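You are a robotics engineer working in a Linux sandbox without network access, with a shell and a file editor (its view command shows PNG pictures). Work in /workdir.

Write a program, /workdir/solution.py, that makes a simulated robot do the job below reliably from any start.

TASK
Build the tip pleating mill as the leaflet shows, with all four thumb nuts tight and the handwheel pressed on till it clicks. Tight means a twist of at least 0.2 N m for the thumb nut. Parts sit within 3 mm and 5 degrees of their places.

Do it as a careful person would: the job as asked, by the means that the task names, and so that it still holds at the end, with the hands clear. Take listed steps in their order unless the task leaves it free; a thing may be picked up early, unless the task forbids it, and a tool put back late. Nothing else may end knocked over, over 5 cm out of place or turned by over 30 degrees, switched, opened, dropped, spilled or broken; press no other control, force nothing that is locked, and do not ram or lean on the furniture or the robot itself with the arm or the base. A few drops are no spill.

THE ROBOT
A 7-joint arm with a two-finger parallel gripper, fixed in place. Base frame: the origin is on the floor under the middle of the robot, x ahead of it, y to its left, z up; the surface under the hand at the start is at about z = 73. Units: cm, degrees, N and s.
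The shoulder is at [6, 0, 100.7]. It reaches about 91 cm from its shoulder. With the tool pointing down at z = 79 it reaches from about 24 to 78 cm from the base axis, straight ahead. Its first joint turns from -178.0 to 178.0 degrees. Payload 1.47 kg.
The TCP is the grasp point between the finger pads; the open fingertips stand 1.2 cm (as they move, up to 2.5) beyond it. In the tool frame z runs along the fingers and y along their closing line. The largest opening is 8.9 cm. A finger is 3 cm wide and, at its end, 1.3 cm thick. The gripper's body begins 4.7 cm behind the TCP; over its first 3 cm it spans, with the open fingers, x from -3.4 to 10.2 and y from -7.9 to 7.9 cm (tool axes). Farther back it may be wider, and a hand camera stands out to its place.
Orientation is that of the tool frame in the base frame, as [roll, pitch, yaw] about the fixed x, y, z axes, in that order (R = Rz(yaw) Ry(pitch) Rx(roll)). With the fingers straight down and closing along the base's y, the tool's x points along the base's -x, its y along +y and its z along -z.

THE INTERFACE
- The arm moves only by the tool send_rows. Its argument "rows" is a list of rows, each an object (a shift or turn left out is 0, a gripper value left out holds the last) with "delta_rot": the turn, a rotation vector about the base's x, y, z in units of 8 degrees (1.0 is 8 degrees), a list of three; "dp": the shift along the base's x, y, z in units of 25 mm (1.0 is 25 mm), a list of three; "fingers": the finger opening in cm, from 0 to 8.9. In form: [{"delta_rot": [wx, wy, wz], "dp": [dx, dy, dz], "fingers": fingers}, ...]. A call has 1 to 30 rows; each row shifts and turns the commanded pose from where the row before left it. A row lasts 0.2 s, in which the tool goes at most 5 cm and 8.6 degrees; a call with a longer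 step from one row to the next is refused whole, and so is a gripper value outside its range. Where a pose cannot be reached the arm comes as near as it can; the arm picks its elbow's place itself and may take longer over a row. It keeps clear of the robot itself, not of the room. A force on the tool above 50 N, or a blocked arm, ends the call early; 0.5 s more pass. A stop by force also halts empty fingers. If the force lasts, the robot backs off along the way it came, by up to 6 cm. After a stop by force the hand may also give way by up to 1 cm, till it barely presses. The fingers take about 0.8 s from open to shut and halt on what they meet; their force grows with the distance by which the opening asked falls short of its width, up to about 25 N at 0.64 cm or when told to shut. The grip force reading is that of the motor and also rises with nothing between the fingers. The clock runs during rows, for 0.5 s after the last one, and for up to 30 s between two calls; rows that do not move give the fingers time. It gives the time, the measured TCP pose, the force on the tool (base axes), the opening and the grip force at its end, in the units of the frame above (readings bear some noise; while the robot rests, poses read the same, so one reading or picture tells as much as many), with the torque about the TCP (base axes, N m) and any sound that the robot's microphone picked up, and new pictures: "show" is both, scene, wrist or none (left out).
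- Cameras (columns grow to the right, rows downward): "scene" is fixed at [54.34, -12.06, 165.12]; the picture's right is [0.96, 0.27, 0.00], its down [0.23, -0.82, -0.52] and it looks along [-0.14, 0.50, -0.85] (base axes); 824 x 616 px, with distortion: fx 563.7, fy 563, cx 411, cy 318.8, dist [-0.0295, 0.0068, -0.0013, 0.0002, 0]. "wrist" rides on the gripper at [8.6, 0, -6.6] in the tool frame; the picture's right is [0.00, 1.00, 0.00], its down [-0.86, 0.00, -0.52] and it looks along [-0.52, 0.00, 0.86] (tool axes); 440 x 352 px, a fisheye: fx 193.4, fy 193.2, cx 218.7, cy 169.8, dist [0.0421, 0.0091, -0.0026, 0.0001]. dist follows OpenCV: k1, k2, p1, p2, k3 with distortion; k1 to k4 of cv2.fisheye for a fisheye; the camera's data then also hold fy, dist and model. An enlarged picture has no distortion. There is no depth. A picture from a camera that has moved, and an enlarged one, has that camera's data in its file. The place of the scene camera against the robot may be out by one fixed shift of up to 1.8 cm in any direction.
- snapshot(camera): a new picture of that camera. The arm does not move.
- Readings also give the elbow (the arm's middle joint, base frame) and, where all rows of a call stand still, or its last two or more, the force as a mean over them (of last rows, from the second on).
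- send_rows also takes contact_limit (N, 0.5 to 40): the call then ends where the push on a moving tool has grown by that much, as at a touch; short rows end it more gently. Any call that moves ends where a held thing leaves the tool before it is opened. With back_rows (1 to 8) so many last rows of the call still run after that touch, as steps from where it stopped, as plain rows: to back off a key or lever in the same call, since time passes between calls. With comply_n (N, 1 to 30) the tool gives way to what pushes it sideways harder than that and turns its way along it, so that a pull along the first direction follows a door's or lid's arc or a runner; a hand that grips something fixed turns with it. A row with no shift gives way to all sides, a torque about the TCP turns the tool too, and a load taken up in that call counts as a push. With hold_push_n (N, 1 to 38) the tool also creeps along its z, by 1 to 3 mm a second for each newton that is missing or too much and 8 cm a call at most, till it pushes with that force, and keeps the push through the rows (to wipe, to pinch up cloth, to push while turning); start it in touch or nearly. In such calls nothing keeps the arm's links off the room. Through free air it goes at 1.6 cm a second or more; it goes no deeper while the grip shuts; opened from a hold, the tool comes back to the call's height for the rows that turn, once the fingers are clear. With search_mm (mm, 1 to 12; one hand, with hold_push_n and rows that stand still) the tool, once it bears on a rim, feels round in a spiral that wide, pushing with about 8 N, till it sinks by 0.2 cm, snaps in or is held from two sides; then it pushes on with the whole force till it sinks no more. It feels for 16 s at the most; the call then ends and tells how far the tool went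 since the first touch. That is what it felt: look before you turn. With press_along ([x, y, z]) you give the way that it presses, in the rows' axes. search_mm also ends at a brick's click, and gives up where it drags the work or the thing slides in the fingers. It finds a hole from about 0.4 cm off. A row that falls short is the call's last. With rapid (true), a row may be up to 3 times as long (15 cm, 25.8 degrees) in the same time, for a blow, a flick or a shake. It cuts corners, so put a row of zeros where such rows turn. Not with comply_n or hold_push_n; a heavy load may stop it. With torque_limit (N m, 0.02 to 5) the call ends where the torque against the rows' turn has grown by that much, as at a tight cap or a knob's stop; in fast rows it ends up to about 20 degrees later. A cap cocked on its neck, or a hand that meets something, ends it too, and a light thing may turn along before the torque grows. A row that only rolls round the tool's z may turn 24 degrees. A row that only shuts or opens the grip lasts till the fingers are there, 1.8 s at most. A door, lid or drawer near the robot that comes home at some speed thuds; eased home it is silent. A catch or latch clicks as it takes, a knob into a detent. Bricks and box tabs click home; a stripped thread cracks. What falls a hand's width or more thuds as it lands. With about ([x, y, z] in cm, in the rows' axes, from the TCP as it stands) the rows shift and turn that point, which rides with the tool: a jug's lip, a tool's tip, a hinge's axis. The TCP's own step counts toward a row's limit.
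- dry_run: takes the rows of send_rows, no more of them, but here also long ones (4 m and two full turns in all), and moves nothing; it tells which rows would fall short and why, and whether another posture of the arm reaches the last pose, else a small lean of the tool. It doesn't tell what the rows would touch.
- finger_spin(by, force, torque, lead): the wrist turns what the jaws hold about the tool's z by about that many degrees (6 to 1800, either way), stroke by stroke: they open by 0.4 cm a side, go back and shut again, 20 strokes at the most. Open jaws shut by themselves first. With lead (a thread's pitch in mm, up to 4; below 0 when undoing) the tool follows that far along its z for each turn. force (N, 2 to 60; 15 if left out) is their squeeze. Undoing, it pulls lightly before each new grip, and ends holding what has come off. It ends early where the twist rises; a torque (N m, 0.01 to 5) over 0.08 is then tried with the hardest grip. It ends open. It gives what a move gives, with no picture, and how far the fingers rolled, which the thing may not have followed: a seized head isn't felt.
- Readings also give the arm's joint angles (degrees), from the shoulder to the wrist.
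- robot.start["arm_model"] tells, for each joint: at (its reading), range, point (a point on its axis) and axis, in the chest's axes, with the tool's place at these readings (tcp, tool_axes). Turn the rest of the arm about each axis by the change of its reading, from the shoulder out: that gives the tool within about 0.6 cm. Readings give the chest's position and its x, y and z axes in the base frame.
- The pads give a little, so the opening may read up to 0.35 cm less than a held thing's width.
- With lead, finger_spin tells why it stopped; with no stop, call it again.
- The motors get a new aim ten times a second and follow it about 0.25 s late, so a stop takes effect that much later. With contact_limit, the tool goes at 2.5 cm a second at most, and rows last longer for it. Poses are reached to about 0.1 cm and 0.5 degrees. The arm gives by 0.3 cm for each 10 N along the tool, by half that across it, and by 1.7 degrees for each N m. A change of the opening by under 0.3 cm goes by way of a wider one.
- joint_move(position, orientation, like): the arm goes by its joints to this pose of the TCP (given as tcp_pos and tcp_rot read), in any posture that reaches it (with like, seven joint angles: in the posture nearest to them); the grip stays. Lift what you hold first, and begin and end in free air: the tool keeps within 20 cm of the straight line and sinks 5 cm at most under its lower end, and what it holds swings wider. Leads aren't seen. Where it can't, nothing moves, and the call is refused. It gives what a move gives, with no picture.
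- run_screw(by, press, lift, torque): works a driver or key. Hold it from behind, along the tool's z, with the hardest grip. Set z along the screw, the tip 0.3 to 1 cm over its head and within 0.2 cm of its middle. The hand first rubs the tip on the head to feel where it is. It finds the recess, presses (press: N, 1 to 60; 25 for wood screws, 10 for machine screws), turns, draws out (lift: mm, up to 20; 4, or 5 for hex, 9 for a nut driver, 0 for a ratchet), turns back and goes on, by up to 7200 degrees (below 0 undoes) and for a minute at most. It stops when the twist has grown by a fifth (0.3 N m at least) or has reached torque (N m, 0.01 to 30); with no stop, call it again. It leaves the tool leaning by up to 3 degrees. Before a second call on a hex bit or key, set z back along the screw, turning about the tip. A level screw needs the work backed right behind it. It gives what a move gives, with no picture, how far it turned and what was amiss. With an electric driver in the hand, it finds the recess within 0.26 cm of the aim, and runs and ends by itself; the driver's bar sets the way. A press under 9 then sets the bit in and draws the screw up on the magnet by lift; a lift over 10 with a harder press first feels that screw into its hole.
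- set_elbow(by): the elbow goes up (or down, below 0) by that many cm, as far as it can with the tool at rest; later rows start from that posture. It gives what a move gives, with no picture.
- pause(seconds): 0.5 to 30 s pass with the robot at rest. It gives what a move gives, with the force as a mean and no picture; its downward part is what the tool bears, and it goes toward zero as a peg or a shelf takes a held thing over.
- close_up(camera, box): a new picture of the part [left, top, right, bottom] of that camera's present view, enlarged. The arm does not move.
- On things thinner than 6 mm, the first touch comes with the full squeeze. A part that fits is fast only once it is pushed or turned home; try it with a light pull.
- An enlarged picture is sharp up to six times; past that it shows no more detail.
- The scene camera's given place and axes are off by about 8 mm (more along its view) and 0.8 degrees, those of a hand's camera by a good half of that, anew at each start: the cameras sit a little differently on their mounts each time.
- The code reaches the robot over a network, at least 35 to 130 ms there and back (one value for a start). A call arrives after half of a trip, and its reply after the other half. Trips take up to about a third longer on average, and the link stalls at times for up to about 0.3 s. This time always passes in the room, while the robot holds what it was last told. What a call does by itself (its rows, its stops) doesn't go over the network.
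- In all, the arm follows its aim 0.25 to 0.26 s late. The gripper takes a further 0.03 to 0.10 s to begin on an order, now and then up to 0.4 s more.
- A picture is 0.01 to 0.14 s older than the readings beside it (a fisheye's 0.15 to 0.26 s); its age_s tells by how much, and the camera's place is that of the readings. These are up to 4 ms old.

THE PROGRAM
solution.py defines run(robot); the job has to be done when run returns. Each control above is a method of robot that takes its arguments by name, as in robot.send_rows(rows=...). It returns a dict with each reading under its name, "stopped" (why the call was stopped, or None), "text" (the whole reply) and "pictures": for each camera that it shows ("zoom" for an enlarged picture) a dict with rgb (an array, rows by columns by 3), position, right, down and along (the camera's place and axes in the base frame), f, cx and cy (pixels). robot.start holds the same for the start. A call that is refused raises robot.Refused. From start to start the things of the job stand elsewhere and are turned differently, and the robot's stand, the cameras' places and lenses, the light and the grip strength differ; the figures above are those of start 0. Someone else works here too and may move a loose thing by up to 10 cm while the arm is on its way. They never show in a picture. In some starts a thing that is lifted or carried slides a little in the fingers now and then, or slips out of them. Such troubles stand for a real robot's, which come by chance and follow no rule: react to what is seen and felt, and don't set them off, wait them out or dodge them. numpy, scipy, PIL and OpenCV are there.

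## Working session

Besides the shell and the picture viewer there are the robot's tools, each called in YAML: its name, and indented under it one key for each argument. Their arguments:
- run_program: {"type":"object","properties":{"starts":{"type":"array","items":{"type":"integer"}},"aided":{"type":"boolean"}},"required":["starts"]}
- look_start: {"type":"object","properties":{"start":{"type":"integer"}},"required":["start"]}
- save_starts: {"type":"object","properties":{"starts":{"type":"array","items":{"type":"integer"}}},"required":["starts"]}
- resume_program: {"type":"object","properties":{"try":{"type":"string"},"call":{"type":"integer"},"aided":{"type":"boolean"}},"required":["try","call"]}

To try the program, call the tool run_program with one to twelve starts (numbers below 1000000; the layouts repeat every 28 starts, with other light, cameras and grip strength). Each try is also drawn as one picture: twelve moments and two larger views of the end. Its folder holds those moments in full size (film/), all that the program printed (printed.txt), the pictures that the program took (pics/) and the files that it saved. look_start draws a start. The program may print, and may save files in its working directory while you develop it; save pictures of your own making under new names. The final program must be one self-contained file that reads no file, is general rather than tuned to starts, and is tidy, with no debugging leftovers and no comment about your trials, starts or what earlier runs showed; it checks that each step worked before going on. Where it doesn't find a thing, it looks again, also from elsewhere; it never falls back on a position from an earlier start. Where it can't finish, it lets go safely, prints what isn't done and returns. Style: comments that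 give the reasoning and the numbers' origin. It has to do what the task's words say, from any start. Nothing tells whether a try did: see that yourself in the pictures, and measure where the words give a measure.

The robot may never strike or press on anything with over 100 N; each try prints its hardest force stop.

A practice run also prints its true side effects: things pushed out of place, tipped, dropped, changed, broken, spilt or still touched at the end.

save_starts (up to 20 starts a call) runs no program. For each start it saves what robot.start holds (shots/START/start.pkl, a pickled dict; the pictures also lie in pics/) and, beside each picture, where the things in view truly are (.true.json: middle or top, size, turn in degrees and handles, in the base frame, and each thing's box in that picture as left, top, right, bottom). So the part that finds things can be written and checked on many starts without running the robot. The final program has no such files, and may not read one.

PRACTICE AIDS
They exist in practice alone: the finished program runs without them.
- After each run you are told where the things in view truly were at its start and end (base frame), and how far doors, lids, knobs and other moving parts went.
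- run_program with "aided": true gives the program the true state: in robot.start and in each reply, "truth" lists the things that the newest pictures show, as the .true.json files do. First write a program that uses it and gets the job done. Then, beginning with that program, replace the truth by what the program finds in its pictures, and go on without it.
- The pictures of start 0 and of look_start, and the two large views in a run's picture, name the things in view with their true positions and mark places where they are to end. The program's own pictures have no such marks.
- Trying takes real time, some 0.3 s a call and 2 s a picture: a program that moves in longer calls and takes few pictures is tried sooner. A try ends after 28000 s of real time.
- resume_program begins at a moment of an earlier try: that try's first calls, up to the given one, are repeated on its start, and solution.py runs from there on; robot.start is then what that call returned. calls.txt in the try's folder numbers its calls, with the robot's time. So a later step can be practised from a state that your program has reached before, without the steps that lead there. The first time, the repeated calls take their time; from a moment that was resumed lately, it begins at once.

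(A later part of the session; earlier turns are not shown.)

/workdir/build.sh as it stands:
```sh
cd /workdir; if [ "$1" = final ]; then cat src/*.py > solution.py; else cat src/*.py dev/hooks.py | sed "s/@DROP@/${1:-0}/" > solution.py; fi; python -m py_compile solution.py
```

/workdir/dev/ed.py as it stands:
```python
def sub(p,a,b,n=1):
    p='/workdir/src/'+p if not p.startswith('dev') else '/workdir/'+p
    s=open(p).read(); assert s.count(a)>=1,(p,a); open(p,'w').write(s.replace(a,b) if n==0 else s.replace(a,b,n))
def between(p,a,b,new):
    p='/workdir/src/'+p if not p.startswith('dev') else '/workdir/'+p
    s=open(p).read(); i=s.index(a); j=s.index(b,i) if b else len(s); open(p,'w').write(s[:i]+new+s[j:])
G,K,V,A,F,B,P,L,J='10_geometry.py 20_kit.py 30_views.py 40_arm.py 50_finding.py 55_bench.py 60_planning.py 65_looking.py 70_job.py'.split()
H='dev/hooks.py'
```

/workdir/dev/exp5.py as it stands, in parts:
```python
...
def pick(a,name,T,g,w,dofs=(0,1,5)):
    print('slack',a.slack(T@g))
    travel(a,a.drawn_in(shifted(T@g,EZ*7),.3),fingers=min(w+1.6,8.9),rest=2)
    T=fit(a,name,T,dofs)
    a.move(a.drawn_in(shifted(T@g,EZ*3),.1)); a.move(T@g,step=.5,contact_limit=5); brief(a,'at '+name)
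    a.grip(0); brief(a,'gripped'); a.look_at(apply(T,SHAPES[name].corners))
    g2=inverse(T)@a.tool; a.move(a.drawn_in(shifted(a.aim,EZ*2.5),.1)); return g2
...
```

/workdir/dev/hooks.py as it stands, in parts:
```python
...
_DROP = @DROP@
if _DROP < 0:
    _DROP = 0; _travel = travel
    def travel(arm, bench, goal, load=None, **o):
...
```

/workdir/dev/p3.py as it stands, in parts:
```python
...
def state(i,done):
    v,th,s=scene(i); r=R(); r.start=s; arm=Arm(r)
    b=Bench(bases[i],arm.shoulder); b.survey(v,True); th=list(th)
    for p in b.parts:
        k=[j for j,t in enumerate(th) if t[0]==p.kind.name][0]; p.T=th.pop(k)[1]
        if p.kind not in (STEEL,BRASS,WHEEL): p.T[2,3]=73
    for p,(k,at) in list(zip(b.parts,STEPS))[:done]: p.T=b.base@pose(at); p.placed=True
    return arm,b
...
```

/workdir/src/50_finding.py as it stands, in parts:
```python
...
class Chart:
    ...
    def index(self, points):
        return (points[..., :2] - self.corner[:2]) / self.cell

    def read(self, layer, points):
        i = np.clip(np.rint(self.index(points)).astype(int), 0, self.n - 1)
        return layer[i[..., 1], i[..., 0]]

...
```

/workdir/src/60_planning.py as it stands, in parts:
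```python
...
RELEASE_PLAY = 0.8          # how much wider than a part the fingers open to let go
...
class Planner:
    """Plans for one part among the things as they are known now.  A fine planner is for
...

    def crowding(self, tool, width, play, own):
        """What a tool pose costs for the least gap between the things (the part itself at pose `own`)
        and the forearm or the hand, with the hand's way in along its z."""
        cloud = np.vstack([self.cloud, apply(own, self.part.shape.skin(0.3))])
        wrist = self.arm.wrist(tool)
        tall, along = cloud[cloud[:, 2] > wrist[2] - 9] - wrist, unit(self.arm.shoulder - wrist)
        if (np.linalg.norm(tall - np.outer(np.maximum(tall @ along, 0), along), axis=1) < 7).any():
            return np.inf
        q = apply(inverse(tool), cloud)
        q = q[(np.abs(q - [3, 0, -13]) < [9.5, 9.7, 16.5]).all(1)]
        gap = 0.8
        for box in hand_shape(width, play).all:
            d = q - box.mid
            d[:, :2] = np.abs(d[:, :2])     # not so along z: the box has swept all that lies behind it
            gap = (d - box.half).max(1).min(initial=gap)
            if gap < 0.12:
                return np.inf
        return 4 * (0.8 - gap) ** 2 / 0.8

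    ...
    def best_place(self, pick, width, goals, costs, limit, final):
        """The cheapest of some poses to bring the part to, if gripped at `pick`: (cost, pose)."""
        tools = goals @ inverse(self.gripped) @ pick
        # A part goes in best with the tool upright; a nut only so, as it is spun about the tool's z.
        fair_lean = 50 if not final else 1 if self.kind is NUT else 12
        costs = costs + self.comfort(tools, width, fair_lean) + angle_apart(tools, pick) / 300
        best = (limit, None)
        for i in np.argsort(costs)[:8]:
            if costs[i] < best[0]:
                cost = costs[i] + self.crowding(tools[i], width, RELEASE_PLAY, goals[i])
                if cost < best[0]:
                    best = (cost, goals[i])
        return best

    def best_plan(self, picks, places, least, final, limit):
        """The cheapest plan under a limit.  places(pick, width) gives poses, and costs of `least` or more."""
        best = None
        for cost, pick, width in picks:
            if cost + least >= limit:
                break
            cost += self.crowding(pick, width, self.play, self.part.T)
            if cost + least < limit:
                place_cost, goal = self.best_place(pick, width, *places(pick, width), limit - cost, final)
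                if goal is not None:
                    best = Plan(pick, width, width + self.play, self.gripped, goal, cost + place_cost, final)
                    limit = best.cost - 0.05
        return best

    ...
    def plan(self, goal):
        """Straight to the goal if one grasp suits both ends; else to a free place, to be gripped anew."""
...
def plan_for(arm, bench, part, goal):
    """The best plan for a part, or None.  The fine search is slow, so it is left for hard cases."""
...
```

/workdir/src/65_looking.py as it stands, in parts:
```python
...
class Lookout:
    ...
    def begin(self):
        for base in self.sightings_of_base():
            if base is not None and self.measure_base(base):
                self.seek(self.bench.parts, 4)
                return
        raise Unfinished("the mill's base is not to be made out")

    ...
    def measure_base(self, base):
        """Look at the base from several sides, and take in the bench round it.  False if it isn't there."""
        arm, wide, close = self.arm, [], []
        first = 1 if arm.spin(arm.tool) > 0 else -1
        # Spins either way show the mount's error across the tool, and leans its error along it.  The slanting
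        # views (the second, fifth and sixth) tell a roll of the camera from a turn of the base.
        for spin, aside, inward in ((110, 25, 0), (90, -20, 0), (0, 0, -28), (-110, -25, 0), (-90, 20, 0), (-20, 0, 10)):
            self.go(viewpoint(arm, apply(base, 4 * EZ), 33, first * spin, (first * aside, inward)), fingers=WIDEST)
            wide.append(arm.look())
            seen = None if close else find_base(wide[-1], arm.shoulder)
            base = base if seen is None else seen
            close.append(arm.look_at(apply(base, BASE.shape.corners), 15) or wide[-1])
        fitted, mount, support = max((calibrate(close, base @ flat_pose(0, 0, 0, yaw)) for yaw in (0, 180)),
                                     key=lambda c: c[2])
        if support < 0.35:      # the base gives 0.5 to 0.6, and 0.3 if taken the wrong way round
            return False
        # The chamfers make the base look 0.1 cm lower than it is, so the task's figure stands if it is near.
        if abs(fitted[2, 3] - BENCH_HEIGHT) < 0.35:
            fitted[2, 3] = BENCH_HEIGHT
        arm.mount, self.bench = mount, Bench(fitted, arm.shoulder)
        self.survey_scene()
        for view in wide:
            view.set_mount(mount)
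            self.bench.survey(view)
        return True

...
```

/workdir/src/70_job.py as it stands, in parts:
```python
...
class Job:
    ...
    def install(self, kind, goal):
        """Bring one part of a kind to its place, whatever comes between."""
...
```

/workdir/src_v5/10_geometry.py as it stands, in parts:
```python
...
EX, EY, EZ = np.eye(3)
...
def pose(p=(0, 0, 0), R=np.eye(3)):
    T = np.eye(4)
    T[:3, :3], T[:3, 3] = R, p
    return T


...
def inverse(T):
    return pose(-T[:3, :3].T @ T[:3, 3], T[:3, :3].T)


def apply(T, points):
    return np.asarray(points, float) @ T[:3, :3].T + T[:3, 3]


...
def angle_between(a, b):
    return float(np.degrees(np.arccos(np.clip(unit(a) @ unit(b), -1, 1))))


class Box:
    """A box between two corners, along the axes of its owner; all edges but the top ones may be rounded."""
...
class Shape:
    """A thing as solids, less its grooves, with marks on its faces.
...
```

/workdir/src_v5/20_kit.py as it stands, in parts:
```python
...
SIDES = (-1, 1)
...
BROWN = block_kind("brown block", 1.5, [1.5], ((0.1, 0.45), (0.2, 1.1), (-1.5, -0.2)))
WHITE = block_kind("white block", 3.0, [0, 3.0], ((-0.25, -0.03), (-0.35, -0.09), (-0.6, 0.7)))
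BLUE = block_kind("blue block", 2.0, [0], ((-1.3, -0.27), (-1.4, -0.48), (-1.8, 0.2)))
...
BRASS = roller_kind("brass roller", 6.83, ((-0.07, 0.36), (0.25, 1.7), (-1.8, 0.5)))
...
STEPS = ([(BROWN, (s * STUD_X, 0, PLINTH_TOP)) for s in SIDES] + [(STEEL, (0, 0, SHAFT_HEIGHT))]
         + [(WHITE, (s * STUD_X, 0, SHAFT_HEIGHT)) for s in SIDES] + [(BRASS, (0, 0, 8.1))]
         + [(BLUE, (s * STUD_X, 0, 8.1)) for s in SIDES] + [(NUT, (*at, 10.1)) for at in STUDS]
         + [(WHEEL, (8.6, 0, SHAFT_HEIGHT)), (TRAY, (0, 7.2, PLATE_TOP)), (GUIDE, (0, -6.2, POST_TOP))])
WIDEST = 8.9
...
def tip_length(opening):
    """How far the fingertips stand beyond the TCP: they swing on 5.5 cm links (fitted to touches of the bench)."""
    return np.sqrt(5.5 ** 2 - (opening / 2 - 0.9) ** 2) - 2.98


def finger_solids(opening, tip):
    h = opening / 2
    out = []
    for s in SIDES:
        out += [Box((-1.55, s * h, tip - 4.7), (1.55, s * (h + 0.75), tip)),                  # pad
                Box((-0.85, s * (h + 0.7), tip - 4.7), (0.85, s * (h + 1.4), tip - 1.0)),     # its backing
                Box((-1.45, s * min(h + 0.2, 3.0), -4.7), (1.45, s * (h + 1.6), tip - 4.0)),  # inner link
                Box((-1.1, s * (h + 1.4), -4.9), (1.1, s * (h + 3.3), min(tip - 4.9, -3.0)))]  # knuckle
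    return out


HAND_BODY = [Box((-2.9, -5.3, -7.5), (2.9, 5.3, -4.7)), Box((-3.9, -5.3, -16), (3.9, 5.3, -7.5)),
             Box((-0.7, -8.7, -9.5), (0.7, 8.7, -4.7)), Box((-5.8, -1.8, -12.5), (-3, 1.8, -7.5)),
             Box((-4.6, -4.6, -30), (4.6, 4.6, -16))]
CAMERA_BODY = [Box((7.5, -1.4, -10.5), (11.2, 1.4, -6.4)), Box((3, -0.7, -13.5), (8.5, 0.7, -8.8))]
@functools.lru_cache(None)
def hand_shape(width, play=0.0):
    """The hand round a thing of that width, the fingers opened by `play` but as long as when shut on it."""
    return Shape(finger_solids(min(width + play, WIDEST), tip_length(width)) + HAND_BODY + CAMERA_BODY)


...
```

```bash
cd /workdir; cat dev/lib.py; cat dev/col.py | head -40; cat src/55_bench.py
```

```text
import glob,pickle,sys,json,os
for f in sorted(glob.glob('/workdir/src/*.py')): exec(compile(open(f).read(),f,'exec'))
sys.path.insert(0,'/workdir/dev')
from mont import mont
np.set_printoptions(precision=3,suppress=True,linewidth=170)
def draw(view,shape,T,col=(0,255,0),im=None,k=2,step=0.15,screens=()):
    if im is None: im=cv2.resize(view.rgb[...,::-1],None,fx=k,fy=k,interpolation=cv2.INTER_CUBIC)
    p,_=shape.edges(apply(inverse(T),view.eye),step)
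    p=apply(T,p); p=p[~view.hidden(p,screens)]
    for u in view.project(p):
        if u[0]>-1e3: cv2.circle(im,tuple(int(x) for x in ((u+.5)*k-.5)*16),12,col,-1,cv2.LINE_AA,4)
    return im
SHAPES={k.name:k.shape for k,_ in STEPS}; KINDS={k.name:k for k,_ in STEPS}
exec(open('/workdir/dev/lib.py').read())
NAMES={'brown bearing block':'brown block','white bearing block':'white block','blue bearing block':'blue block'}
def true_pose(t):
    n=NAMES.get(t['name'],t['name']); c=np.array(t['centre'])
    if n not in SHAPES: return n,None
    if 'roller' in n: T=flat_pose(*c,t['yaw']-90)
    elif n=='handwheel': T=flat_pose(*c,t['yaw']+90)
    else: T=flat_pose(*c,t['yaw'])
    return n,T@pose(-SHAPES[n].mid)
def sil(v,sh,T):
    m=np.zeros((v.height,v.width),np.uint8)
    for s in sh.all: cv2.fillConvexPoly(m,cv2.convexHull((v.project(apply(T,s.corners()))*16).astype(np.int32)),1,shift=4)
    return m
def scene(i):
    s=pickle.load(open(f'/workdir/shots/{i}/start.pkl','rb')); v=View(s['pictures']['scene'])
    th=[(*true_pose(t),t['box']) for t in json.load(open(f'/workdir/shots/{i}/pics/000_scene.true.json'))['things']]
    th=[t for t in th if t[1] is not None]
    from scipy.optimize import least_squares
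    def res(x):
        v.set_mount(pose(x[:3],cv2.Rodrigues(x[3:])[0])); r=[]
        for n,T,b in th:
            px=v.project(apply(T,SHAPES[n].corners)); r+=list((px.min(0)+px.max(0))/2+.5-(np.array(b[:2])+b[2:])/2)
        return np.r_[r,x[:3]*.3]
    o=least_squares(res,np.zeros(6),loss='soft_l1'); res(o.x)
    return v,th,s
if __name__=='__main__':
  D={}
  for i in range(20):
    v,th,s=scene(i); L=np.log(cv2.GaussianBlur(v.rgb.astype('f4'),(0,0),.6)+6)
    F=np.dstack([L[...,0]-L[...,1],L[...,1]-L[...,2],L[...,1]])
    ring_=[]
    for n,T,b in th:
        if 'block' in n:
            m=sil(v,SHAPES[n],T); ring_.append(F[(cv2.dilate(m,np.ones((31,31)))>0)&(cv2.dilate(m,np.ones((15,15)))==0)])
    wood=np.median(np.vstack(ring_),0); D.setdefault('woodabs',[]).append(wood[None]); D.setdefault('wood',[]).append(np.vstack(ring_)[::20]-wood)
    for n,T,b in th:
        m=cv2.erode(sil(v,SHAPES[n],T),np.ones((3,3)))>0; D.setdefault(n,[]).append(F[m]-wood)
        if n=='steel roller':
            p=apply(T,np.array([[x,y,-1.5] for x in np.arange(8,14,.5) for y in (-2,2.0,2.5)])); px=v.project(p).round().astype(int); px=px[v.inside(px)]; D.setdefault('board',[]).append(F[px[:,1],px[:,0]]-wood)
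  for k,x in D.items():


# ----------------------------------------------------------------------------
# What is known of the bench
# ----------------------------------------------------------------------------
def find_base(view, shoulder):
    """The base's pose in one picture, or None."""
    chart = Chart((*shoulder[:2], BENCH_HEIGHT), 100, 0.5)
    search = Search(TopView(view, chart), BASE)
    radius = np.linalg.norm((chart.points - shoulder)[..., :2], axis=-1)
    spots = search.spots((radius > 28) & (radius < 85), 4)
    matches = [search.match_at(spot, BASE.rests[0], BENCH_HEIGHT)[0] for spot in spots]
    for score, T in sorted(matches, key=lambda m: -m[0]):
        if score > 0.5:
            # The outline is nearly the same both ways round; the edges of posts and fence are not.
            T, support = max((fit([view], BASE.shape, T @ flat_pose(0, 0, 0, yaw), 1.0) for yaw in (0, 180)),
                             key=lambda f: f[1])
            if support > 0.3:
                return T
    return None


class Part:
    """One part.  T is its pose (None while it isn't known), good to `doubt` cm."""

    def __init__(self, kind):
        self.kind, self.shape = kind, kind.shape
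        self.T, self.doubt = None, np.inf
        self.last_seen = None       # where to look first
        self.set_aside = 0          # how often it was put down to be gripped anew
        self.fell = False           # it may then lie any way up
        self.views = []             # the views from several sides that its pose rests on, if it fell
        self.shunned = []           # the tool's poses at which taking it has failed
        self.held = self.placed = False

    @property
    def loose(self):
        return self.T is not None and not self.held and not self.placed

    @property
    def middle(self):
        return apply(self.T, self.shape.mid)

    def lose(self):
        if self.T is not None:
            self.last_seen = self.middle
        self.T, self.doubt, self.views, self.held, self.placed = None, np.inf, [], False, False

    def lies_at(self, goal):
        return (self.T is not None and self.shape.outside(goal, self.T) < 0.3
                and angle_apart(self.T, goal @ self.kind.alike).min() < 20)


class Bench:
    def __init__(self, base, shoulder):
        self.base, self.board, self.board_doubt = base, None, np.inf
        self.height = base[2, 3]
        self.parts = [Part(kind) for kind, _ in STEPS]
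        self.chart = Chart(base[:3, 3], 64, 0.25)
        self.radius = np.linalg.norm((self.chart.points - shoulder)[..., :2], axis=-1)
        x, y, _ = np.moveaxis(apply(inverse(base), self.chart.points), -1, 0)
        # The kit's stretch of the bench; other kits with like parts lie 65 cm and more to either side.
        self.zone = (np.abs(x) < 57) & (y > -25) & (self.radius < 92)
        self.behind = y > 0
        self.strip = self.zone & (np.abs(y) < 11)       # the bench is at least as deep as the base
        self.wood = np.zeros_like(self.zone)            # cells that were seen bare
        self.hidden = np.zeros_like(self.zone)          # cells that were seen covered by a known thing
        self.surface = self.room_behind = self.room_on_wood = None

    def things(self, but=None):
        """(shape, pose) of all known things that stand on the bench or the base."""
        fixed = [(BASE.shape, self.base)] + ([] if self.board is None else [(BOARD.shape, self.board)])
        return fixed + [(p.shape, p.T) for p in self.parts if p.T is not None and not p.held and p is not but]

    def level(self, point):
        """The height of the surface at a point: the base's plate, the board or the bench."""
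        for plate, T in ((BASE.shape.solids[0], self.base), (BOARD.shape.solids[0], self.board)):
            if T is not None and (np.abs(apply(inverse(T), point) - plate.mid) < plate.half)[:2].all():
                return self.height + 2 * plate.half[2]
        return self.height

    def survey(self, view, fixed_camera=False):
        """Take in a wide picture: check the known parts, look for the missing ones, note bare bench.

        The fixed camera's place is less sure and the arm may stand in its view, so it only adds.
        """
        top = TopView(view, self.chart, self.strip | self.wood)

        def doubt(point):
            return 1.0 if fixed_camera else 0.05 + (np.linalg.norm(point - view.eye) / 70) ** 2

        self.find_board(top, doubt)
        covers = {p: top.outline(p.shape, p.T) > 0 for p in self.parts if p.T is not None and not p.held}
        base = top.outline(BASE.shape, self.base) > 0
        board = np.zeros_like(base) if self.board is None else top.outline(BOARD.shape, self.board) > 0
        self.note_wood(top, base | board, fixed_camera)
        uprights = top.cover([(UPRIGHTS, self.base)])

        def search_for(part):
            # A part on the base's plate shows against it, unless it has the plate's own grey.
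            on_plate = part.fell and part.kind not in (NUT, STEEL)
            covered = np.any([uprights if on_plate else base] + [c for p, c in covers.items() if p is not part], axis=0)
            return Search(top, part.kind, covered, board | base)

        for part in self.parts:
            if part.loose and not part.views and not fixed_camera and doubt(part.middle) < 0.5:
                self.check(part, search_for(part), covers.pop(part), doubt(part.middle))
                if part.T is not None:
                    covers[part] = top.outline(part.shape, part.T) > 0
        # Parts of a telling colour go first, so that they can't be taken for others.
        for kind in (WHEEL, GUIDE, TRAY, BLUE, STEEL, BRASS, WHITE, BROWN, NUT):
            missing = [p for p in self.parts if p.kind is kind and p.T is None]
            if missing:
                for part, T in zip(missing, self.find(missing, search_for(max(missing, key=lambda p: p.fell)))):
                    part.T = T
                    part.doubt = doubt(part.middle)
                    covers[part] = top.outline(part.shape, part.T) > 0
        self.note_room(top, np.any([base, board, *covers.values()], axis=0))

    def find_board(self, top, doubt):
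        if self.board is None:
            search = Search(top, BOARD, top.outline(BASE.shape, self.base) > 0)
            lying_on_it = [top.like(kind.tint) * search.open for kind in (STEEL, BRASS, WHEEL)]
            search.like = np.max([search.like, *lying_on_it], axis=0)
            matches = [search.match_at(spot, BOARD.rests[0], self.height)[0] for spot in search.spots(self.zone, 4)]
            starts = [T for score, T in sorted(matches, key=lambda m: -m[0]) if score > 0.6]
        else:
            starts = [self.board] if doubt(self.board[:3, 3]) < self.board_doubt else []
        for T in starts:
            if top.view.inside(top.view.project(apply(T, BOARD.shape.corners))).mean() > 0.7:
                T, support = fit([top.view], BOARD.shape, T, 0.7, screens=[(BASE.shape, self.base)])
                if support > 0.35:
                    self.board, self.board_doubt = T, doubt(T[:3, 3])
                    return

    def check(self, part, search, cover, doubt):
        """Is the part still where it was?  Sharpen its pose if this picture tells more."""
        if not cover.any() or search.open[cover].mean() < 0.7:
            return
        play = min(part.doubt, 1.0)
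        poses = [moved(part.T, [swing(EZ, part.middle)], [np.radians(a * play)]) for a in (0, -8, 8)]
        score, T = max(search.match(poses, 0.3 + 1.5 * play + doubt), key=lambda m: m[0])
        if score < 0.25:
            # Glare can wash its colour out; its edges are there all the same.
            T, support = fit([search.top.view], part.shape, part.T, 0.3 + 0.4 * play, screens=self.things(part))
            if support < 0.4:
                part.lose()
                return
        shifted_by = np.linalg.norm(T[:3, 3] - part.T[:3, 3])
        if doubt < part.doubt or shifted_by > 0.3 + doubt:
            T, support = fit([search.top.view], part.shape, T, 0.4, screens=self.things(part))
            if support > 0.25:
                part.T, part.doubt = T, doubt

    def find(self, missing, search):
        """The poses of the sightings of some like parts, the best first."""
        kind, sightings, found = search.kind, [], []
        for spot in search.spots(self.zone & self.surface, len(missing) + 3):
            for rest in kind.rests[:None if any(p.fell for p in missing) else 1]:
                matches = search.match_at(spot, rest, self.height)
                level = self.level(apply(matches[0][1], kind.shape.mid))
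                for score, T in matches if level == self.height else search.match_at(spot, rest, level):
                    if score > 0.35:
                        T, support = fit([search.top.view], kind.shape, T, 0.4, screens=self.things())
                        if score + 2 * support > 1.42 and self.chart.read(self.surface, apply(T, kind.shape.mid)):
                            sightings.append((score + 2 * support, T))
        for _, T in sorted(sightings, key=lambda s: -s[0]):
            if all(kind.shape.distance(apply(inverse(U) @ T, kind.shape.mid)) > 0.7 for U in found):
                found.append(T)
        return found

    def note_wood(self, top, fixtures, fixed_camera):
        """The bench's surface is where wood was seen, with the gaps closed that the kit leaves in it."""
        near = fixed_camera | (np.linalg.norm(self.chart.points - top.view.eye, axis=-1) < 65)
        self.wood |= cv2.erode(((top.wood > 0.5) & near).astype(np.uint8), self.chart.disc(0.5)) > 0
        self.hidden |= fixtures & top.seen
        # The dark of the front edge looks like a nut, so the surface ends a little short of it.
        self.surface = self.signed_distance(self.signed_distance(self.wood | self.hidden) > 6) > 7 - 2 * self.behind

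    def note_room(self, top, known):
        """Whatever behind the base was never seen bare may be the leaflet or a carton: the hand keeps off it."""
        self.hidden |= known & top.seen
        unknown = cv2.morphologyEx((~self.wood & ~self.hidden).astype(np.uint8), cv2.MORPH_OPEN, self.chart.disc(2.5))
        self.room_on_wood = self.signed_distance(unknown > 0)
        self.room_behind = self.signed_distance((unknown > 0) & self.behind)

    def signed_distance(self, mask):
        out, inside = (cv2.distanceTransform(m.astype(np.uint8), cv2.DIST_L2, 3) for m in (~mask, mask))
        return (out - inside) * self.chart.cell

    def relief(self, but=None):
        """A chart of how high the known things stand above the bench."""
        heights = np.zeros(self.zone.shape, np.float32)
        solids = [apply(T, corners) for shape, T in self.things(but) for corners in shape.hulls]
        for corners in sorted(solids, key=lambda c: c[:, 2].max()):
            cells = np.rint(self.chart.index(corners)).astype(np.int32)
            cv2.fillConvexPoly(heights, cv2.convexHull(cells), float(corners[:, 2].max() - self.height))
        return heights

    def skyline(self, margin):
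        """The relief widened by a margin, and the unknown things: cartons of 15 cm, a leaning leaflet of 27 cm."""
        unknown = np.where(self.room_behind < 1, np.clip(15 - 2 * self.room_behind, 15, 27), 0)
        return np.maximum(cv2.dilate(self.relief(), self.chart.disc(margin)), unknown)

    def free_spots(self, part, most=3):
        """Bare places near a part where the hand can stand upright over it."""
        room = np.minimum(self.signed_distance(self.relief(part) > 0), self.room_on_wood) - part.shape.size
        cost = (np.linalg.norm(self.chart.points - part.middle, axis=-1) / 10 + np.maximum(7 - room, 0)
                + np.maximum(np.abs(self.radius - 54) - 8, 0) / 2 + np.maximum(12 - self.room_behind, 0) / 2)
        cost[(room < 1.5) | ~self.zone | ~self.wood | (self.radius > 68)] = np.inf
        spots = []
        while len(spots) < most and np.isfinite(cost.min()):
            i, j = np.unravel_index(cost.argmin(), cost.shape)
            spots.append(self.chart.point((j, i)))
            cost[np.linalg.norm(self.chart.points - spots[-1], axis=-1) < 8] = np.inf
        return spots
```

```bash
cd /workdir; cat > dev/q3.py <<'E'
exec(open('/workdir/dev/p3.py').read().split("if __name__")[0])
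old=finger_solids
def new(opening, tip):
    h = opening / 2
    out = []
    for s in SIDES:
        out += [Box((-1.5, s * h, tip - 4.7), (1.5, s * (h + 1.3), tip)),
                Box((-1.45, s * min(h + 0.2, 3.0), -4.7), (1.45, s * (h + 1.6), tip - 4.0)),
                Box((-1.1, s * (h + 1.4), -4.9), (1.1, s * (h + 3.3), min(tip - 4.9, -3.0)))]
    return out
for i in map(int,sys.argv[1:]):
  for n,(k,at) in enumerate(STEPS):
    arm,b=state(i,n); p=b.parts[n]; row=[]
    for f in (old,new):
        finger_solids=f; hand_shape.cache_clear(); t0=time.time()
        pl=plan_for(arm,b,p,b.base@pose(at))
        if pl is None: row.append('NONE'); continue
        tl=inverse(p.T)@pl.pick; tip=apply(tl,(0,0,tip_length(pl.width)))
        row.append('%s w%.1f o%.1f tip %s lean %2.0f cost %4.1f %.0fs'%('direct' if pl.final else 'aside ',pl.width,pl.opening,tip.round(1),angle_between(pl.pick[:3,2],-EZ),pl.cost,time.time()-t0))
    print(i,'%-12s'%k.name,' | '.join('%-62s'%r for r in row),flush=True)
E
timeout 550 python dev/q3.py 0 5
```

```text
Traceback (most recent call last):
  File "/workdir/dev/q3.py", line 1, in <module>
    exec(open('/workdir/dev/p3.py').read().split("if __name__")[0])
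    ~~~~^^^^^^^^^^^^^^^^^^^^^^^^^^^^^^^^^^^^^^^^^^^^^^^^^^^^^^^^^^^
  File "<string>", line 1
    exec(open('/workdir/dev/col.py').read().split("
                                                  ^
SyntaxError: unterminated string literal (detected at line 1)
```

```bash
cd /workdir; sed -i '1s/.*/exec(open("\/workdir\/dev\/p3.py").read().split("\\nif __name__")[0])/' dev/q3.py; timeout 550 python dev/q3.py 0 5
```

```text
0 brown block  aside  w1.8 o3.1 tip [0.  0.  0.8] lean 15 cost  7.5 1s        | aside  w1.8 o3.1 tip [0.  0.  0.8] lean 15 cost  7.5 1s       
0 brown block  aside  w7.6 o8.9 tip [ 0.  -0.   0.7] lean 15 cost  9.9 2s     | aside  w7.6 o8.9 tip [ 0.  -0.   0.7] lean 15 cost  9.9 2s    
0 steel roller direct w3.0 o4.2 tip [ 0.  0. -1.] lean  0 cost  1.5 1s        | direct w3.0 o4.2 tip [ 0.  0. -1.] lean  0 cost  1.5 1s       
0 white block  direct w1.8 o3.1 tip [-0.   0.   1.2] lean  0 cost  2.6 1s     | aside  w1.8 o3.1 tip [-0.   0.   0.5] lean  0 cost  5.6 4s    
0 white block  aside  w7.6 o8.9 tip [0.2 0.  0.9] lean 15 cost  8.1 2s        | aside  w7.6 o8.9 tip [0.7 0.  0.7] lean 15 cost  8.1 2s       
0 brass roller direct w3.0 o4.2 tip [ 0.4  0.2 -0.7] lean 15 cost  6.4 1s     | direct w3.0 o4.2 tip [ 0.  0. -1.] lean  0 cost  9.2 1s       
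0 blue block   direct w1.8 o3.1 tip [0.  0.4 0.9] lean 15 cost  7.8 1s        | aside  w1.8 o3.1 tip [0.  0.4 0.9] lean 15 cost  9.3 1s       
0 blue block   direct w1.8 o3.1 tip [-0. -0.  1.] lean 15 cost  8.0 2s        | aside  w1.8 o3.1 tip [-0.   0.1  0.7] lean 15 cost  8.4 2s    
0 thumb nut    direct w2.6 o3.9 tip [0.  0.  0.3] lean  0 cost  1.3 5s        | direct w2.6 o3.9 tip [0.  0.  0.3] lean  0 cost  1.3 4s       
0 thumb nut    direct w2.6 o3.9 tip [-0.  -0.   0.3] lean  0 cost  1.3 4s     | direct w2.6 o3.9 tip [-0.  -0.   0.3] lean  0 cost  1.3 4s    
0 thumb nut    direct w2.6 o3.9 tip [-0.  -0.   0.3] lean  0 cost  1.7 1s     | direct w2.6 o3.9 tip [-0.  -0.   0.3] lean  0 cost  1.7 1s    
0 thumb nut    direct w2.6 o3.9 tip [ 0.  -0.   0.6] lean  0 cost  2.0 4s     | direct w2.6 o3.9 tip [ 0.  -0.   0.6] lean  0 cost  2.0 4s    
0 handwheel    direct w5.0 o6.3 tip [ 1.6  0.3 -1. ] lean 15 cost  2.8 2s     | direct w5.0 o6.3 tip [ 1.6  0.2 -0.7] lean 15 cost  2.9 2s    
0 catch tray   direct w5.6 o6.9 tip [-0.  -0.5  1.2] lean  0 cost  3.0 2s     | direct w5.6 o6.9 tip [-0.  -0.5  1.2] lean  0 cost  3.0 1s    
0 feed guide   aside  w0.8 o2.1 tip [-0.7 -0.6  1. ] lean  0 cost  7.2 4s     | aside  w0.8 o2.1 tip [-0.7 -0.6  1. ] lean  0 cost  7.2 4s    
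5 brown block  direct w1.8 o3.1 tip [0.  0.  0.7] lean  0 cost  3.7 1s        | direct w1.8 o3.1 tip [0.  0.  0.7] lean  0 cost  3.7 1s       
5 brown block  direct w1.8 o3.1 tip [-0.   0.   0.7] lean  0 cost  4.1 1s     | direct w1.8 o3.1 tip [-0.   0.   0.7] lean  0 cost  4.1 1s    
5 steel roller direct w3.0 o4.2 tip [-0.  0. -1.] lean  0 cost  1.9 1s        | direct w3.0 o4.2 tip [-0.  0. -1.] lean  0 cost  1.9 1s       
5 white block  direct w1.8 o3.1 tip [-0.  -0.   1.2] lean  0 cost  2.5 1s     | aside  w1.8 o3.1 tip [-0.  -0.   0.5] lean  0 cost  5.5 4s    
5 white block  direct w1.8 o3.1 tip [ 0.  -0.   1.2] lean  0 cost  2.4 1s     | aside  w1.8 o3.1 tip [ 0.  -0.   0.5] lean  0 cost  5.4 5s    
5 brass roller direct w3.0 o4.2 tip [-0.  0. -1.] lean  0 cost  1.9 1s        | direct w3.0 o4.2 tip [-0.  0. -1.] lean  0 cost  1.9 1s       
5 blue block   direct w7.6 o8.9 tip [-0.   0.   0.4] lean  0 cost  3.1 1s     | direct w7.6 o8.9 tip [-0.   0.   0.4] lean  0 cost  3.1 0s    
5 blue block   direct w1.8 o3.1 tip [-0.  0.  1.] lean  0 cost  4.9 1s        | direct w7.6 o8.9 tip [0.  0.  0.4] lean  0 cost  5.8 2s       
5 thumb nut    direct w2.6 o3.9 tip [ 0.  -0.   0.3] lean  0 cost  1.3 5s     | direct w2.6 o3.9 tip [ 0.  -0.   0.3] lean  0 cost  1.3 6s    
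5 thumb nut    direct w2.6 o3.9 tip [0.  0.  0.3] lean  0 cost  1.3 6s        | direct w2.6 o3.9 tip [0.  0.  0.3] lean  0 cost  1.3 5s       
5 thumb nut    direct w2.6 o3.9 tip [ 0.  -0.   0.3] lean  0 cost  1.6 2s     | direct w2.6 o3.9 tip [ 0.  -0.   0.3] lean  0 cost  1.6 2s    
5 thumb nut    direct w2.6 o3.9 tip [-0.   0.9  0.6] lean  0 cost  3.0 2s     | direct w2.6 o3.9 tip [-0.   0.9  0.6] lean  0 cost  3.0 2s    
5 handwheel    direct w5.0 o6.3 tip [ 1.6  0.  -1. ] lean  0 cost  2.0 4s     | direct w5.0 o6.3 tip [ 1.6  0.  -1. ] lean  0 cost  2.0 4s    
5 catch tray   direct w5.6 o6.9 tip [-0.   0.4  1.2] lean  0 cost  2.4 2s     | direct w5.6 o6.9 tip [-0.   0.4  1.2] lean  0 cost  2.4 2s    
5 feed guide   aside  w7.2 o8.5 tip [-1.3 -0.6  2.1] lean 45 cost 15.3 1s     | aside  w7.2 o8.5 tip [-1.3 -0.6  2.1] lean 45 cost 15.2 1s    
```

```bash
cd /workdir; sed -i 's/finger_solids=f; hand_shape/finger_solids=f; RELEASE_PLAY=0.8 if f is old else 0.0; hand_shape/' dev/q3.py; (timeout 560 python dev/q3.py 0 5 3 > /tmp/a.txt &  timeout 560 python dev/q3.py 8 11 14 > /tmp/b.txt; wait); cat /tmp/a.txt /tmp/b.txt | cut -c1-150
```

```text
0 brown block  aside  w1.8 o3.1 tip [0.  0.  0.8] lean 15 cost  7.5 1s        | NONE                                                          
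0 brown block  aside  w7.6 o8.9 tip [ 0.  -0.   0.7] lean 15 cost  9.9 2s     | NONE                                                          
0 steel roller direct w3.0 o4.2 tip [ 0.  0. -1.] lean  0 cost  1.5 1s        | NONE                                                          
8 brown block  direct w1.8 o3.1 tip [0.  0.  0.7] lean  0 cost  3.8 1s        | NONE                                                          
8 brown block  aside  w7.6 o8.9 tip [-0.8  0.   1.2] lean 30 cost 11.6 0s     | NONE                                                          
8 steel roller direct w3.0 o4.2 tip [ 0. -0. -1.] lean  0 cost  1.4 1s        | NONE                                                          
```

```bash
cd /workdir; cp -r src src_v6; python - <<'E'
exec(open('dev/ed.py').read())
sub(K,'''def finger_solids(opening, tip):
    h = opening / 2
    out = []
    for s in SIDES:
        out += [Box((-1.55, s * h, tip - 4.7), (1.55, s * (h + 0.75), tip)),                  # pad
''','''def finger_solids(opening, tip, thick=0.75):
    h = opening / 2
    out = []
    for s in SIDES:
        out += [Box((-1.55, s * h, tip - 4.7), (1.55, s * (h + thick), tip)),                 # pad
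''')
sub(K,'''def hand_shape(width, play=0.0):
    """The hand round a thing of that width, the fingers opened by `play` but as long as when shut on it."""
    return Shape(finger_solids(min(width + play, WIDEST), tip_length(width)) + HAND_BODY + CAMERA_BODY)
''','''def hand_shape(width, play=0.0, thick=0.75):
    """The hand round a thing of that width, the fingers opened by `play` but as long as when shut on it."""
    return Shape(finger_solids(min(width + play, WIDEST), tip_length(width), thick) + HAND_BODY + CAMERA_BODY)
''')
sub(P,'''    def crowding(self, tool, width, play, own):
''','''    def crowding(self, tool, hand, own):
''')
sub(P,"for box in hand_shape(width, play).all:","for box in hand.all:")
sub(P,"self.crowding(tools[i], width, RELEASE_PLAY, goals[i])","self.crowding(tools[i], hand_shape(width, RELEASE_PLAY), goals[i])")
sub(P,'''            cost += self.crowding(pick, width, self.play, self.part.T)
''','''            # Here the fingers come in open, so their ends need room for their whole thickness.
            cost += self.crowding(pick, hand_shape(width, self.play, thick=1.3), self.part.T)
''')
sub(L,'''        for spin, aside, inward in ((110, 25, 0), (90, -20, 0), (0, 0, -28), (-110, -25, 0), (-90, 20, 0), (-20, 0, 10)):
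''','''        stances = (110, 25, 0), (90, -20, 0), (0, 0, -28), (-110, -25, 0), (-90, 20, 0), (-20, 0, 10)
        for spin, aside, inward in stances:
''')
E
cat > dev/q3.py <<'E'
exec(open("/workdir/dev/p3.py").read().split("\nif __name__")[0])
hs=hand_shape
for i in map(int,sys.argv[1:]):
  for n,(k,at) in enumerate(STEPS):
    arm,b=state(i,n); p=b.parts[n]; row=[]; cs=[]
    for f in (0,1):
        hand_shape=hs if f else (lambda w,p=0.0,thick=0: hs(w,p)); t0=time.time()
        pl=plan_for(arm,b,p,b.base@pose(at))
        if pl is None: row.append('NONE'); cs.append(999); continue
        tl=inverse(p.T)@pl.pick; tip=apply(tl,(0,0,tip_length(pl.width))); cs.append(pl.cost)
        row.append('%s w%.1f o%.1f tip %s lean %2.0f cost %4.1f %.0fs'%('direct' if pl.final else 'aside ',pl.width,pl.opening,tip.round(1),angle_between(pl.pick[:3,2],-EZ),pl.cost,time.time()-t0))
    if abs(cs[0]-cs[1])>0.3 or cs[1]>25: print(i,'%-12s'%k.name,' | '.join('%-62s'%r for r in row),flush=True)
  print(i,'done',flush=True)
E
(timeout 570 python dev/q3.py 0 1 2 3 4 5 6 7 8 9 > /tmp/a.txt &  timeout 570 python dev/q3.py 10 11 12 13 14 15 16 17 18 19 > /tmp/b.txt; wait); cat /tmp/a.txt /tmp/b.txt | cut -c1-150
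```

```text
0 brass roller direct w3.0 o4.2 tip [ 0.4  0.2 -0.7] lean 15 cost  6.4 1s     | direct w3.0 o4.2 tip [ 0.  0. -1.] lean  0 cost  9.2 1s       
0 done
1 done
2 done
10 done
11 done
12 white block  direct w1.8 o3.1 tip [-0.   0.   1.2] lean  0 cost  2.8 1s     | direct w1.8 o3.1 tip [-0.   0.   1.2] lean  0 cost  3.3 2s    
12 thumb nut    direct w2.6 o3.9 tip [0.  0.  0.3] lean  0 cost  1.6 2s        | direct w2.6 o3.9 tip [0.  0.  0.3] lean  0 cost  2.5 4s       
12 done
```

```bash
cd /workdir; python - <<'E'
exec(open('dev/ed.py').read())
sub(H,'''if _DROP < 0:
''','''if _DROP == -2:
    _DROP = 0; _pf = plan_for
    def plan_for(arm, bench, part, goal):
        k = bench.parts.index(part)
        if not part.shunned and not part.set_aside and not part.fell and part.kind in (BROWN, WHITE, BLUE, BRASS):
            return Planner(arm, bench, part, fine=True, askew=(20, -35, 20, 35, -20, 20, -35, 35)[k]).plan(goal) or _pf(arm, bench, part, goal)
        return _pf(arm, bench, part, goal)
    STEPS_ALL = STEPS
    def _short(self):
        self.lookout.begin(); self.bench = self.lookout.bench
        for kind, at in STEPS[:8]:
            self.install(kind, self.bench.base @ pose(at)); self.steps_done += 1
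    Job.run = _short
if _DROP < 0:
''')
E
sh build.sh -2
```

```text
(no output)
```

run_program:
  starts: [227,232]

```text
start 227: the program ran to its end; ended at 602 s after 207 calls; force stops 0; side effects: none; picture: runs/037_start227/film.png
truly, at the start (base frame, cm): brown bearing block middle [13.0, 53.0, 73.7], turned 159.0 degrees; brown bearing block middle [22.7, 66.7, 73.7], turned 30.0 degrees; white bearing block middle [18.4, 45.3, 74.5], turned -154.0 degrees; white bearing block middle [35.6, 77.8, 74.5], turned 23.0 degrees; blue bearing block middle [7.2, 64.5, 74.0], turned -29.0 degrees; blue bearing block middle [34.7, 57.8, 74.0], turned -104.0 degrees; steel roller middle [55.9, 32.1, 75.3], turned 61.0 degrees; brass roller middle [57.3, 38.1, 75.3], turned 61.0 degrees; feed guide middle [56.2, 15.1, 74.0], turned -141.0 degrees; catch tray middle [46.8, 53.2, 74.5], turned 37.0 degrees; handwheel middle [67.9, 31.4, 76.3], turned -119.0 degrees; thumb nut middle [32.7, 50.4, 73.7], turned 30.0 degrees; thumb nut middle [27.5, 29.0, 73.7], turned -71.0 degrees; thumb nut middle [78.4, 23.8, 73.7], turned -178.0 degrees; thumb nut middle [39.8, 28.6, 73.7], turned -133.0 degrees
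truly, at the end (base frame, cm): brown bearing block middle [32.8, 43.6, 77.3], turned 135.0 degrees; brown bearing block middle [40.7, 35.7, 77.3], turned -45.0 degrees; white bearing block middle [32.8, 43.5, 79.6], turned 135.0 degrees; white bearing block middle [40.7, 35.7, 79.6], turned 135.0 degrees; blue bearing block middle [40.7, 35.6, 82.1], turned -45.0 degrees; blue bearing block middle [32.8, 43.5, 82.1], turned -45.0 degrees; steel roller middle [37.9, 38.5, 78.1], turned 45.0 degrees; brass roller middle [36.7, 39.7, 81.1], turned 45.0 degrees; feed guide middle [56.2, 15.1, 74.0], turned -141.0 degrees; catch tray middle [46.8, 53.2, 74.5], turned 37.0 degrees; handwheel middle [67.9, 31.6, 76.3], turned -118.0 degrees; thumb nut middle [32.7, 50.4, 73.7], turned 30.0 degrees; thumb nut middle [27.5, 29.0, 73.7], turned -71.0 degrees; thumb nut middle [78.4, 23.8, 73.7], turned -178.0 degrees; thumb nut middle [39.8, 28.6, 73.7], turned -133.0 degrees
[98] examine white block False
[125] make_out white block sup 0.67/0.67 4 [-26.5   2.6   0. ] rest 0 tilt 0 
[125] examine white block False
[148] hold brass roller SLID sup 0.54/0.54 d [-0.18  0.01  0.1 ] rot 0.0 
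[159] grip blue block SLID sup 0.40/0.66 d [ 0.62  0.04 -0.03] rot 0.1 
[174] take blue block False o 8.89 J7 72/85 off [-0.16  0.04  6.59]
[189] make_out blue block sup 0.70/0.70 4 [-38.1  -1.9   0. ] rest 0 tilt 0 
[189] examine blue block False
steps 8 calls 207 real 762 cpu 242

start 232: the program ran to its end; ended at 646 s after 232 calls; force stops 0; side effects: none; picture: runs/037_start232/film.png
truly, at the start (base frame, cm): brown bearing block middle [22.9, 41.8, 73.7], turned -130.0 degrees; brown bearing block middle [30.9, 75.1, 73.7], turned -138.0 degrees; white bearing block middle [42.4, 57.4, 74.5], turned -92.0 degrees; white bearing block middle [33.4, 51.9, 74.5], turned 169.0 degrees; blue bearing block middle [27.6, 58.2, 74.0], turned -78.0 degrees; blue bearing block middle [6.4, 60.6, 74.0], turned 121.0 degrees; steel roller middle [61.6, 19.9, 75.3], turned 49.0 degrees; brass roller middle [64.4, 25.5, 75.3], turned 49.0 degrees; feed guide middle [57.2, 9.9, 74.0], turned -11.0 degrees; catch tray middle [18.4, 51.4, 74.5], turned 170.0 degrees; handwheel middle [73.2, 16.7, 76.3], turned -131.0 degrees; thumb nut middle [46.1, 19.0, 73.7], turned -15.0 degrees; thumb nut middle [31.9, 30.1, 73.7], turned 15.0 degrees; thumb nut middle [25.4, 47.9, 73.7], turned 65.0 degrees; thumb nut middle [78.6, 22.6, 73.7], turned -174.0 degrees
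truly, at the end (base frame, cm): brown bearing block middle [39.9, 43.6, 77.3], turned -45.0 degrees; brown bearing block middle [47.8, 35.7, 77.3], turned 135.0 degrees; white bearing block middle [47.8, 35.7, 79.6], turned -45.0 degrees; white bearing block middle [39.9, 43.6, 79.6], turned 135.0 degrees; blue bearing block middle [39.9, 43.6, 82.1], turned 135.0 degrees; blue bearing block middle [47.9, 35.6, 82.1], turned 135.0 degrees; steel roller middle [45.0, 38.5, 78.1], turned 45.0 degrees; brass roller middle [43.9, 39.6, 81.1], turned 45.0 degrees; feed guide middle [57.2, 9.9, 74.0], turned -11.0 degrees; catch tray middle [18.4, 51.4, 74.5], turned 170.0 degrees; handwheel middle [73.3, 16.9, 76.3], turned -131.0 degrees; thumb nut middle [46.1, 19.0, 73.7], turned -15.0 degrees; thumb nut middle [31.9, 30.1, 73.7], turned 15.0 degrees; thumb nut middle [25.4, 47.9, 73.7], turned 65.0 degrees; thumb nut middle [78.6, 22.6, 73.7], turned -174.0 degrees
[163] survey wrist blue [-25.   2.]>[-23.   2.] missing - 1.7s
[176] make_out blue block sup 0.67/0.67 4 [-23.2   2.4  -0.2] rest 0 tilt 1 
[176] examine blue block False
[190] felt blue block [' [-0.01, -0.04, -3.14]'] stopped in row 5: it sank and bears agai
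[201] take blue block False o 8.9 J7 19/4 off [0.03 0.   6.53]
[203] survey wrist blue [-41. -12.]>[-42. -10.] missing - 1.5s
[216] make_out blue block sup 0.62/0.62 4 [-41.7 -10.    0. ] rest 0 tilt 0 
[216] examine blue block False
steps 8 calls 232 real 847 cpu 267
```

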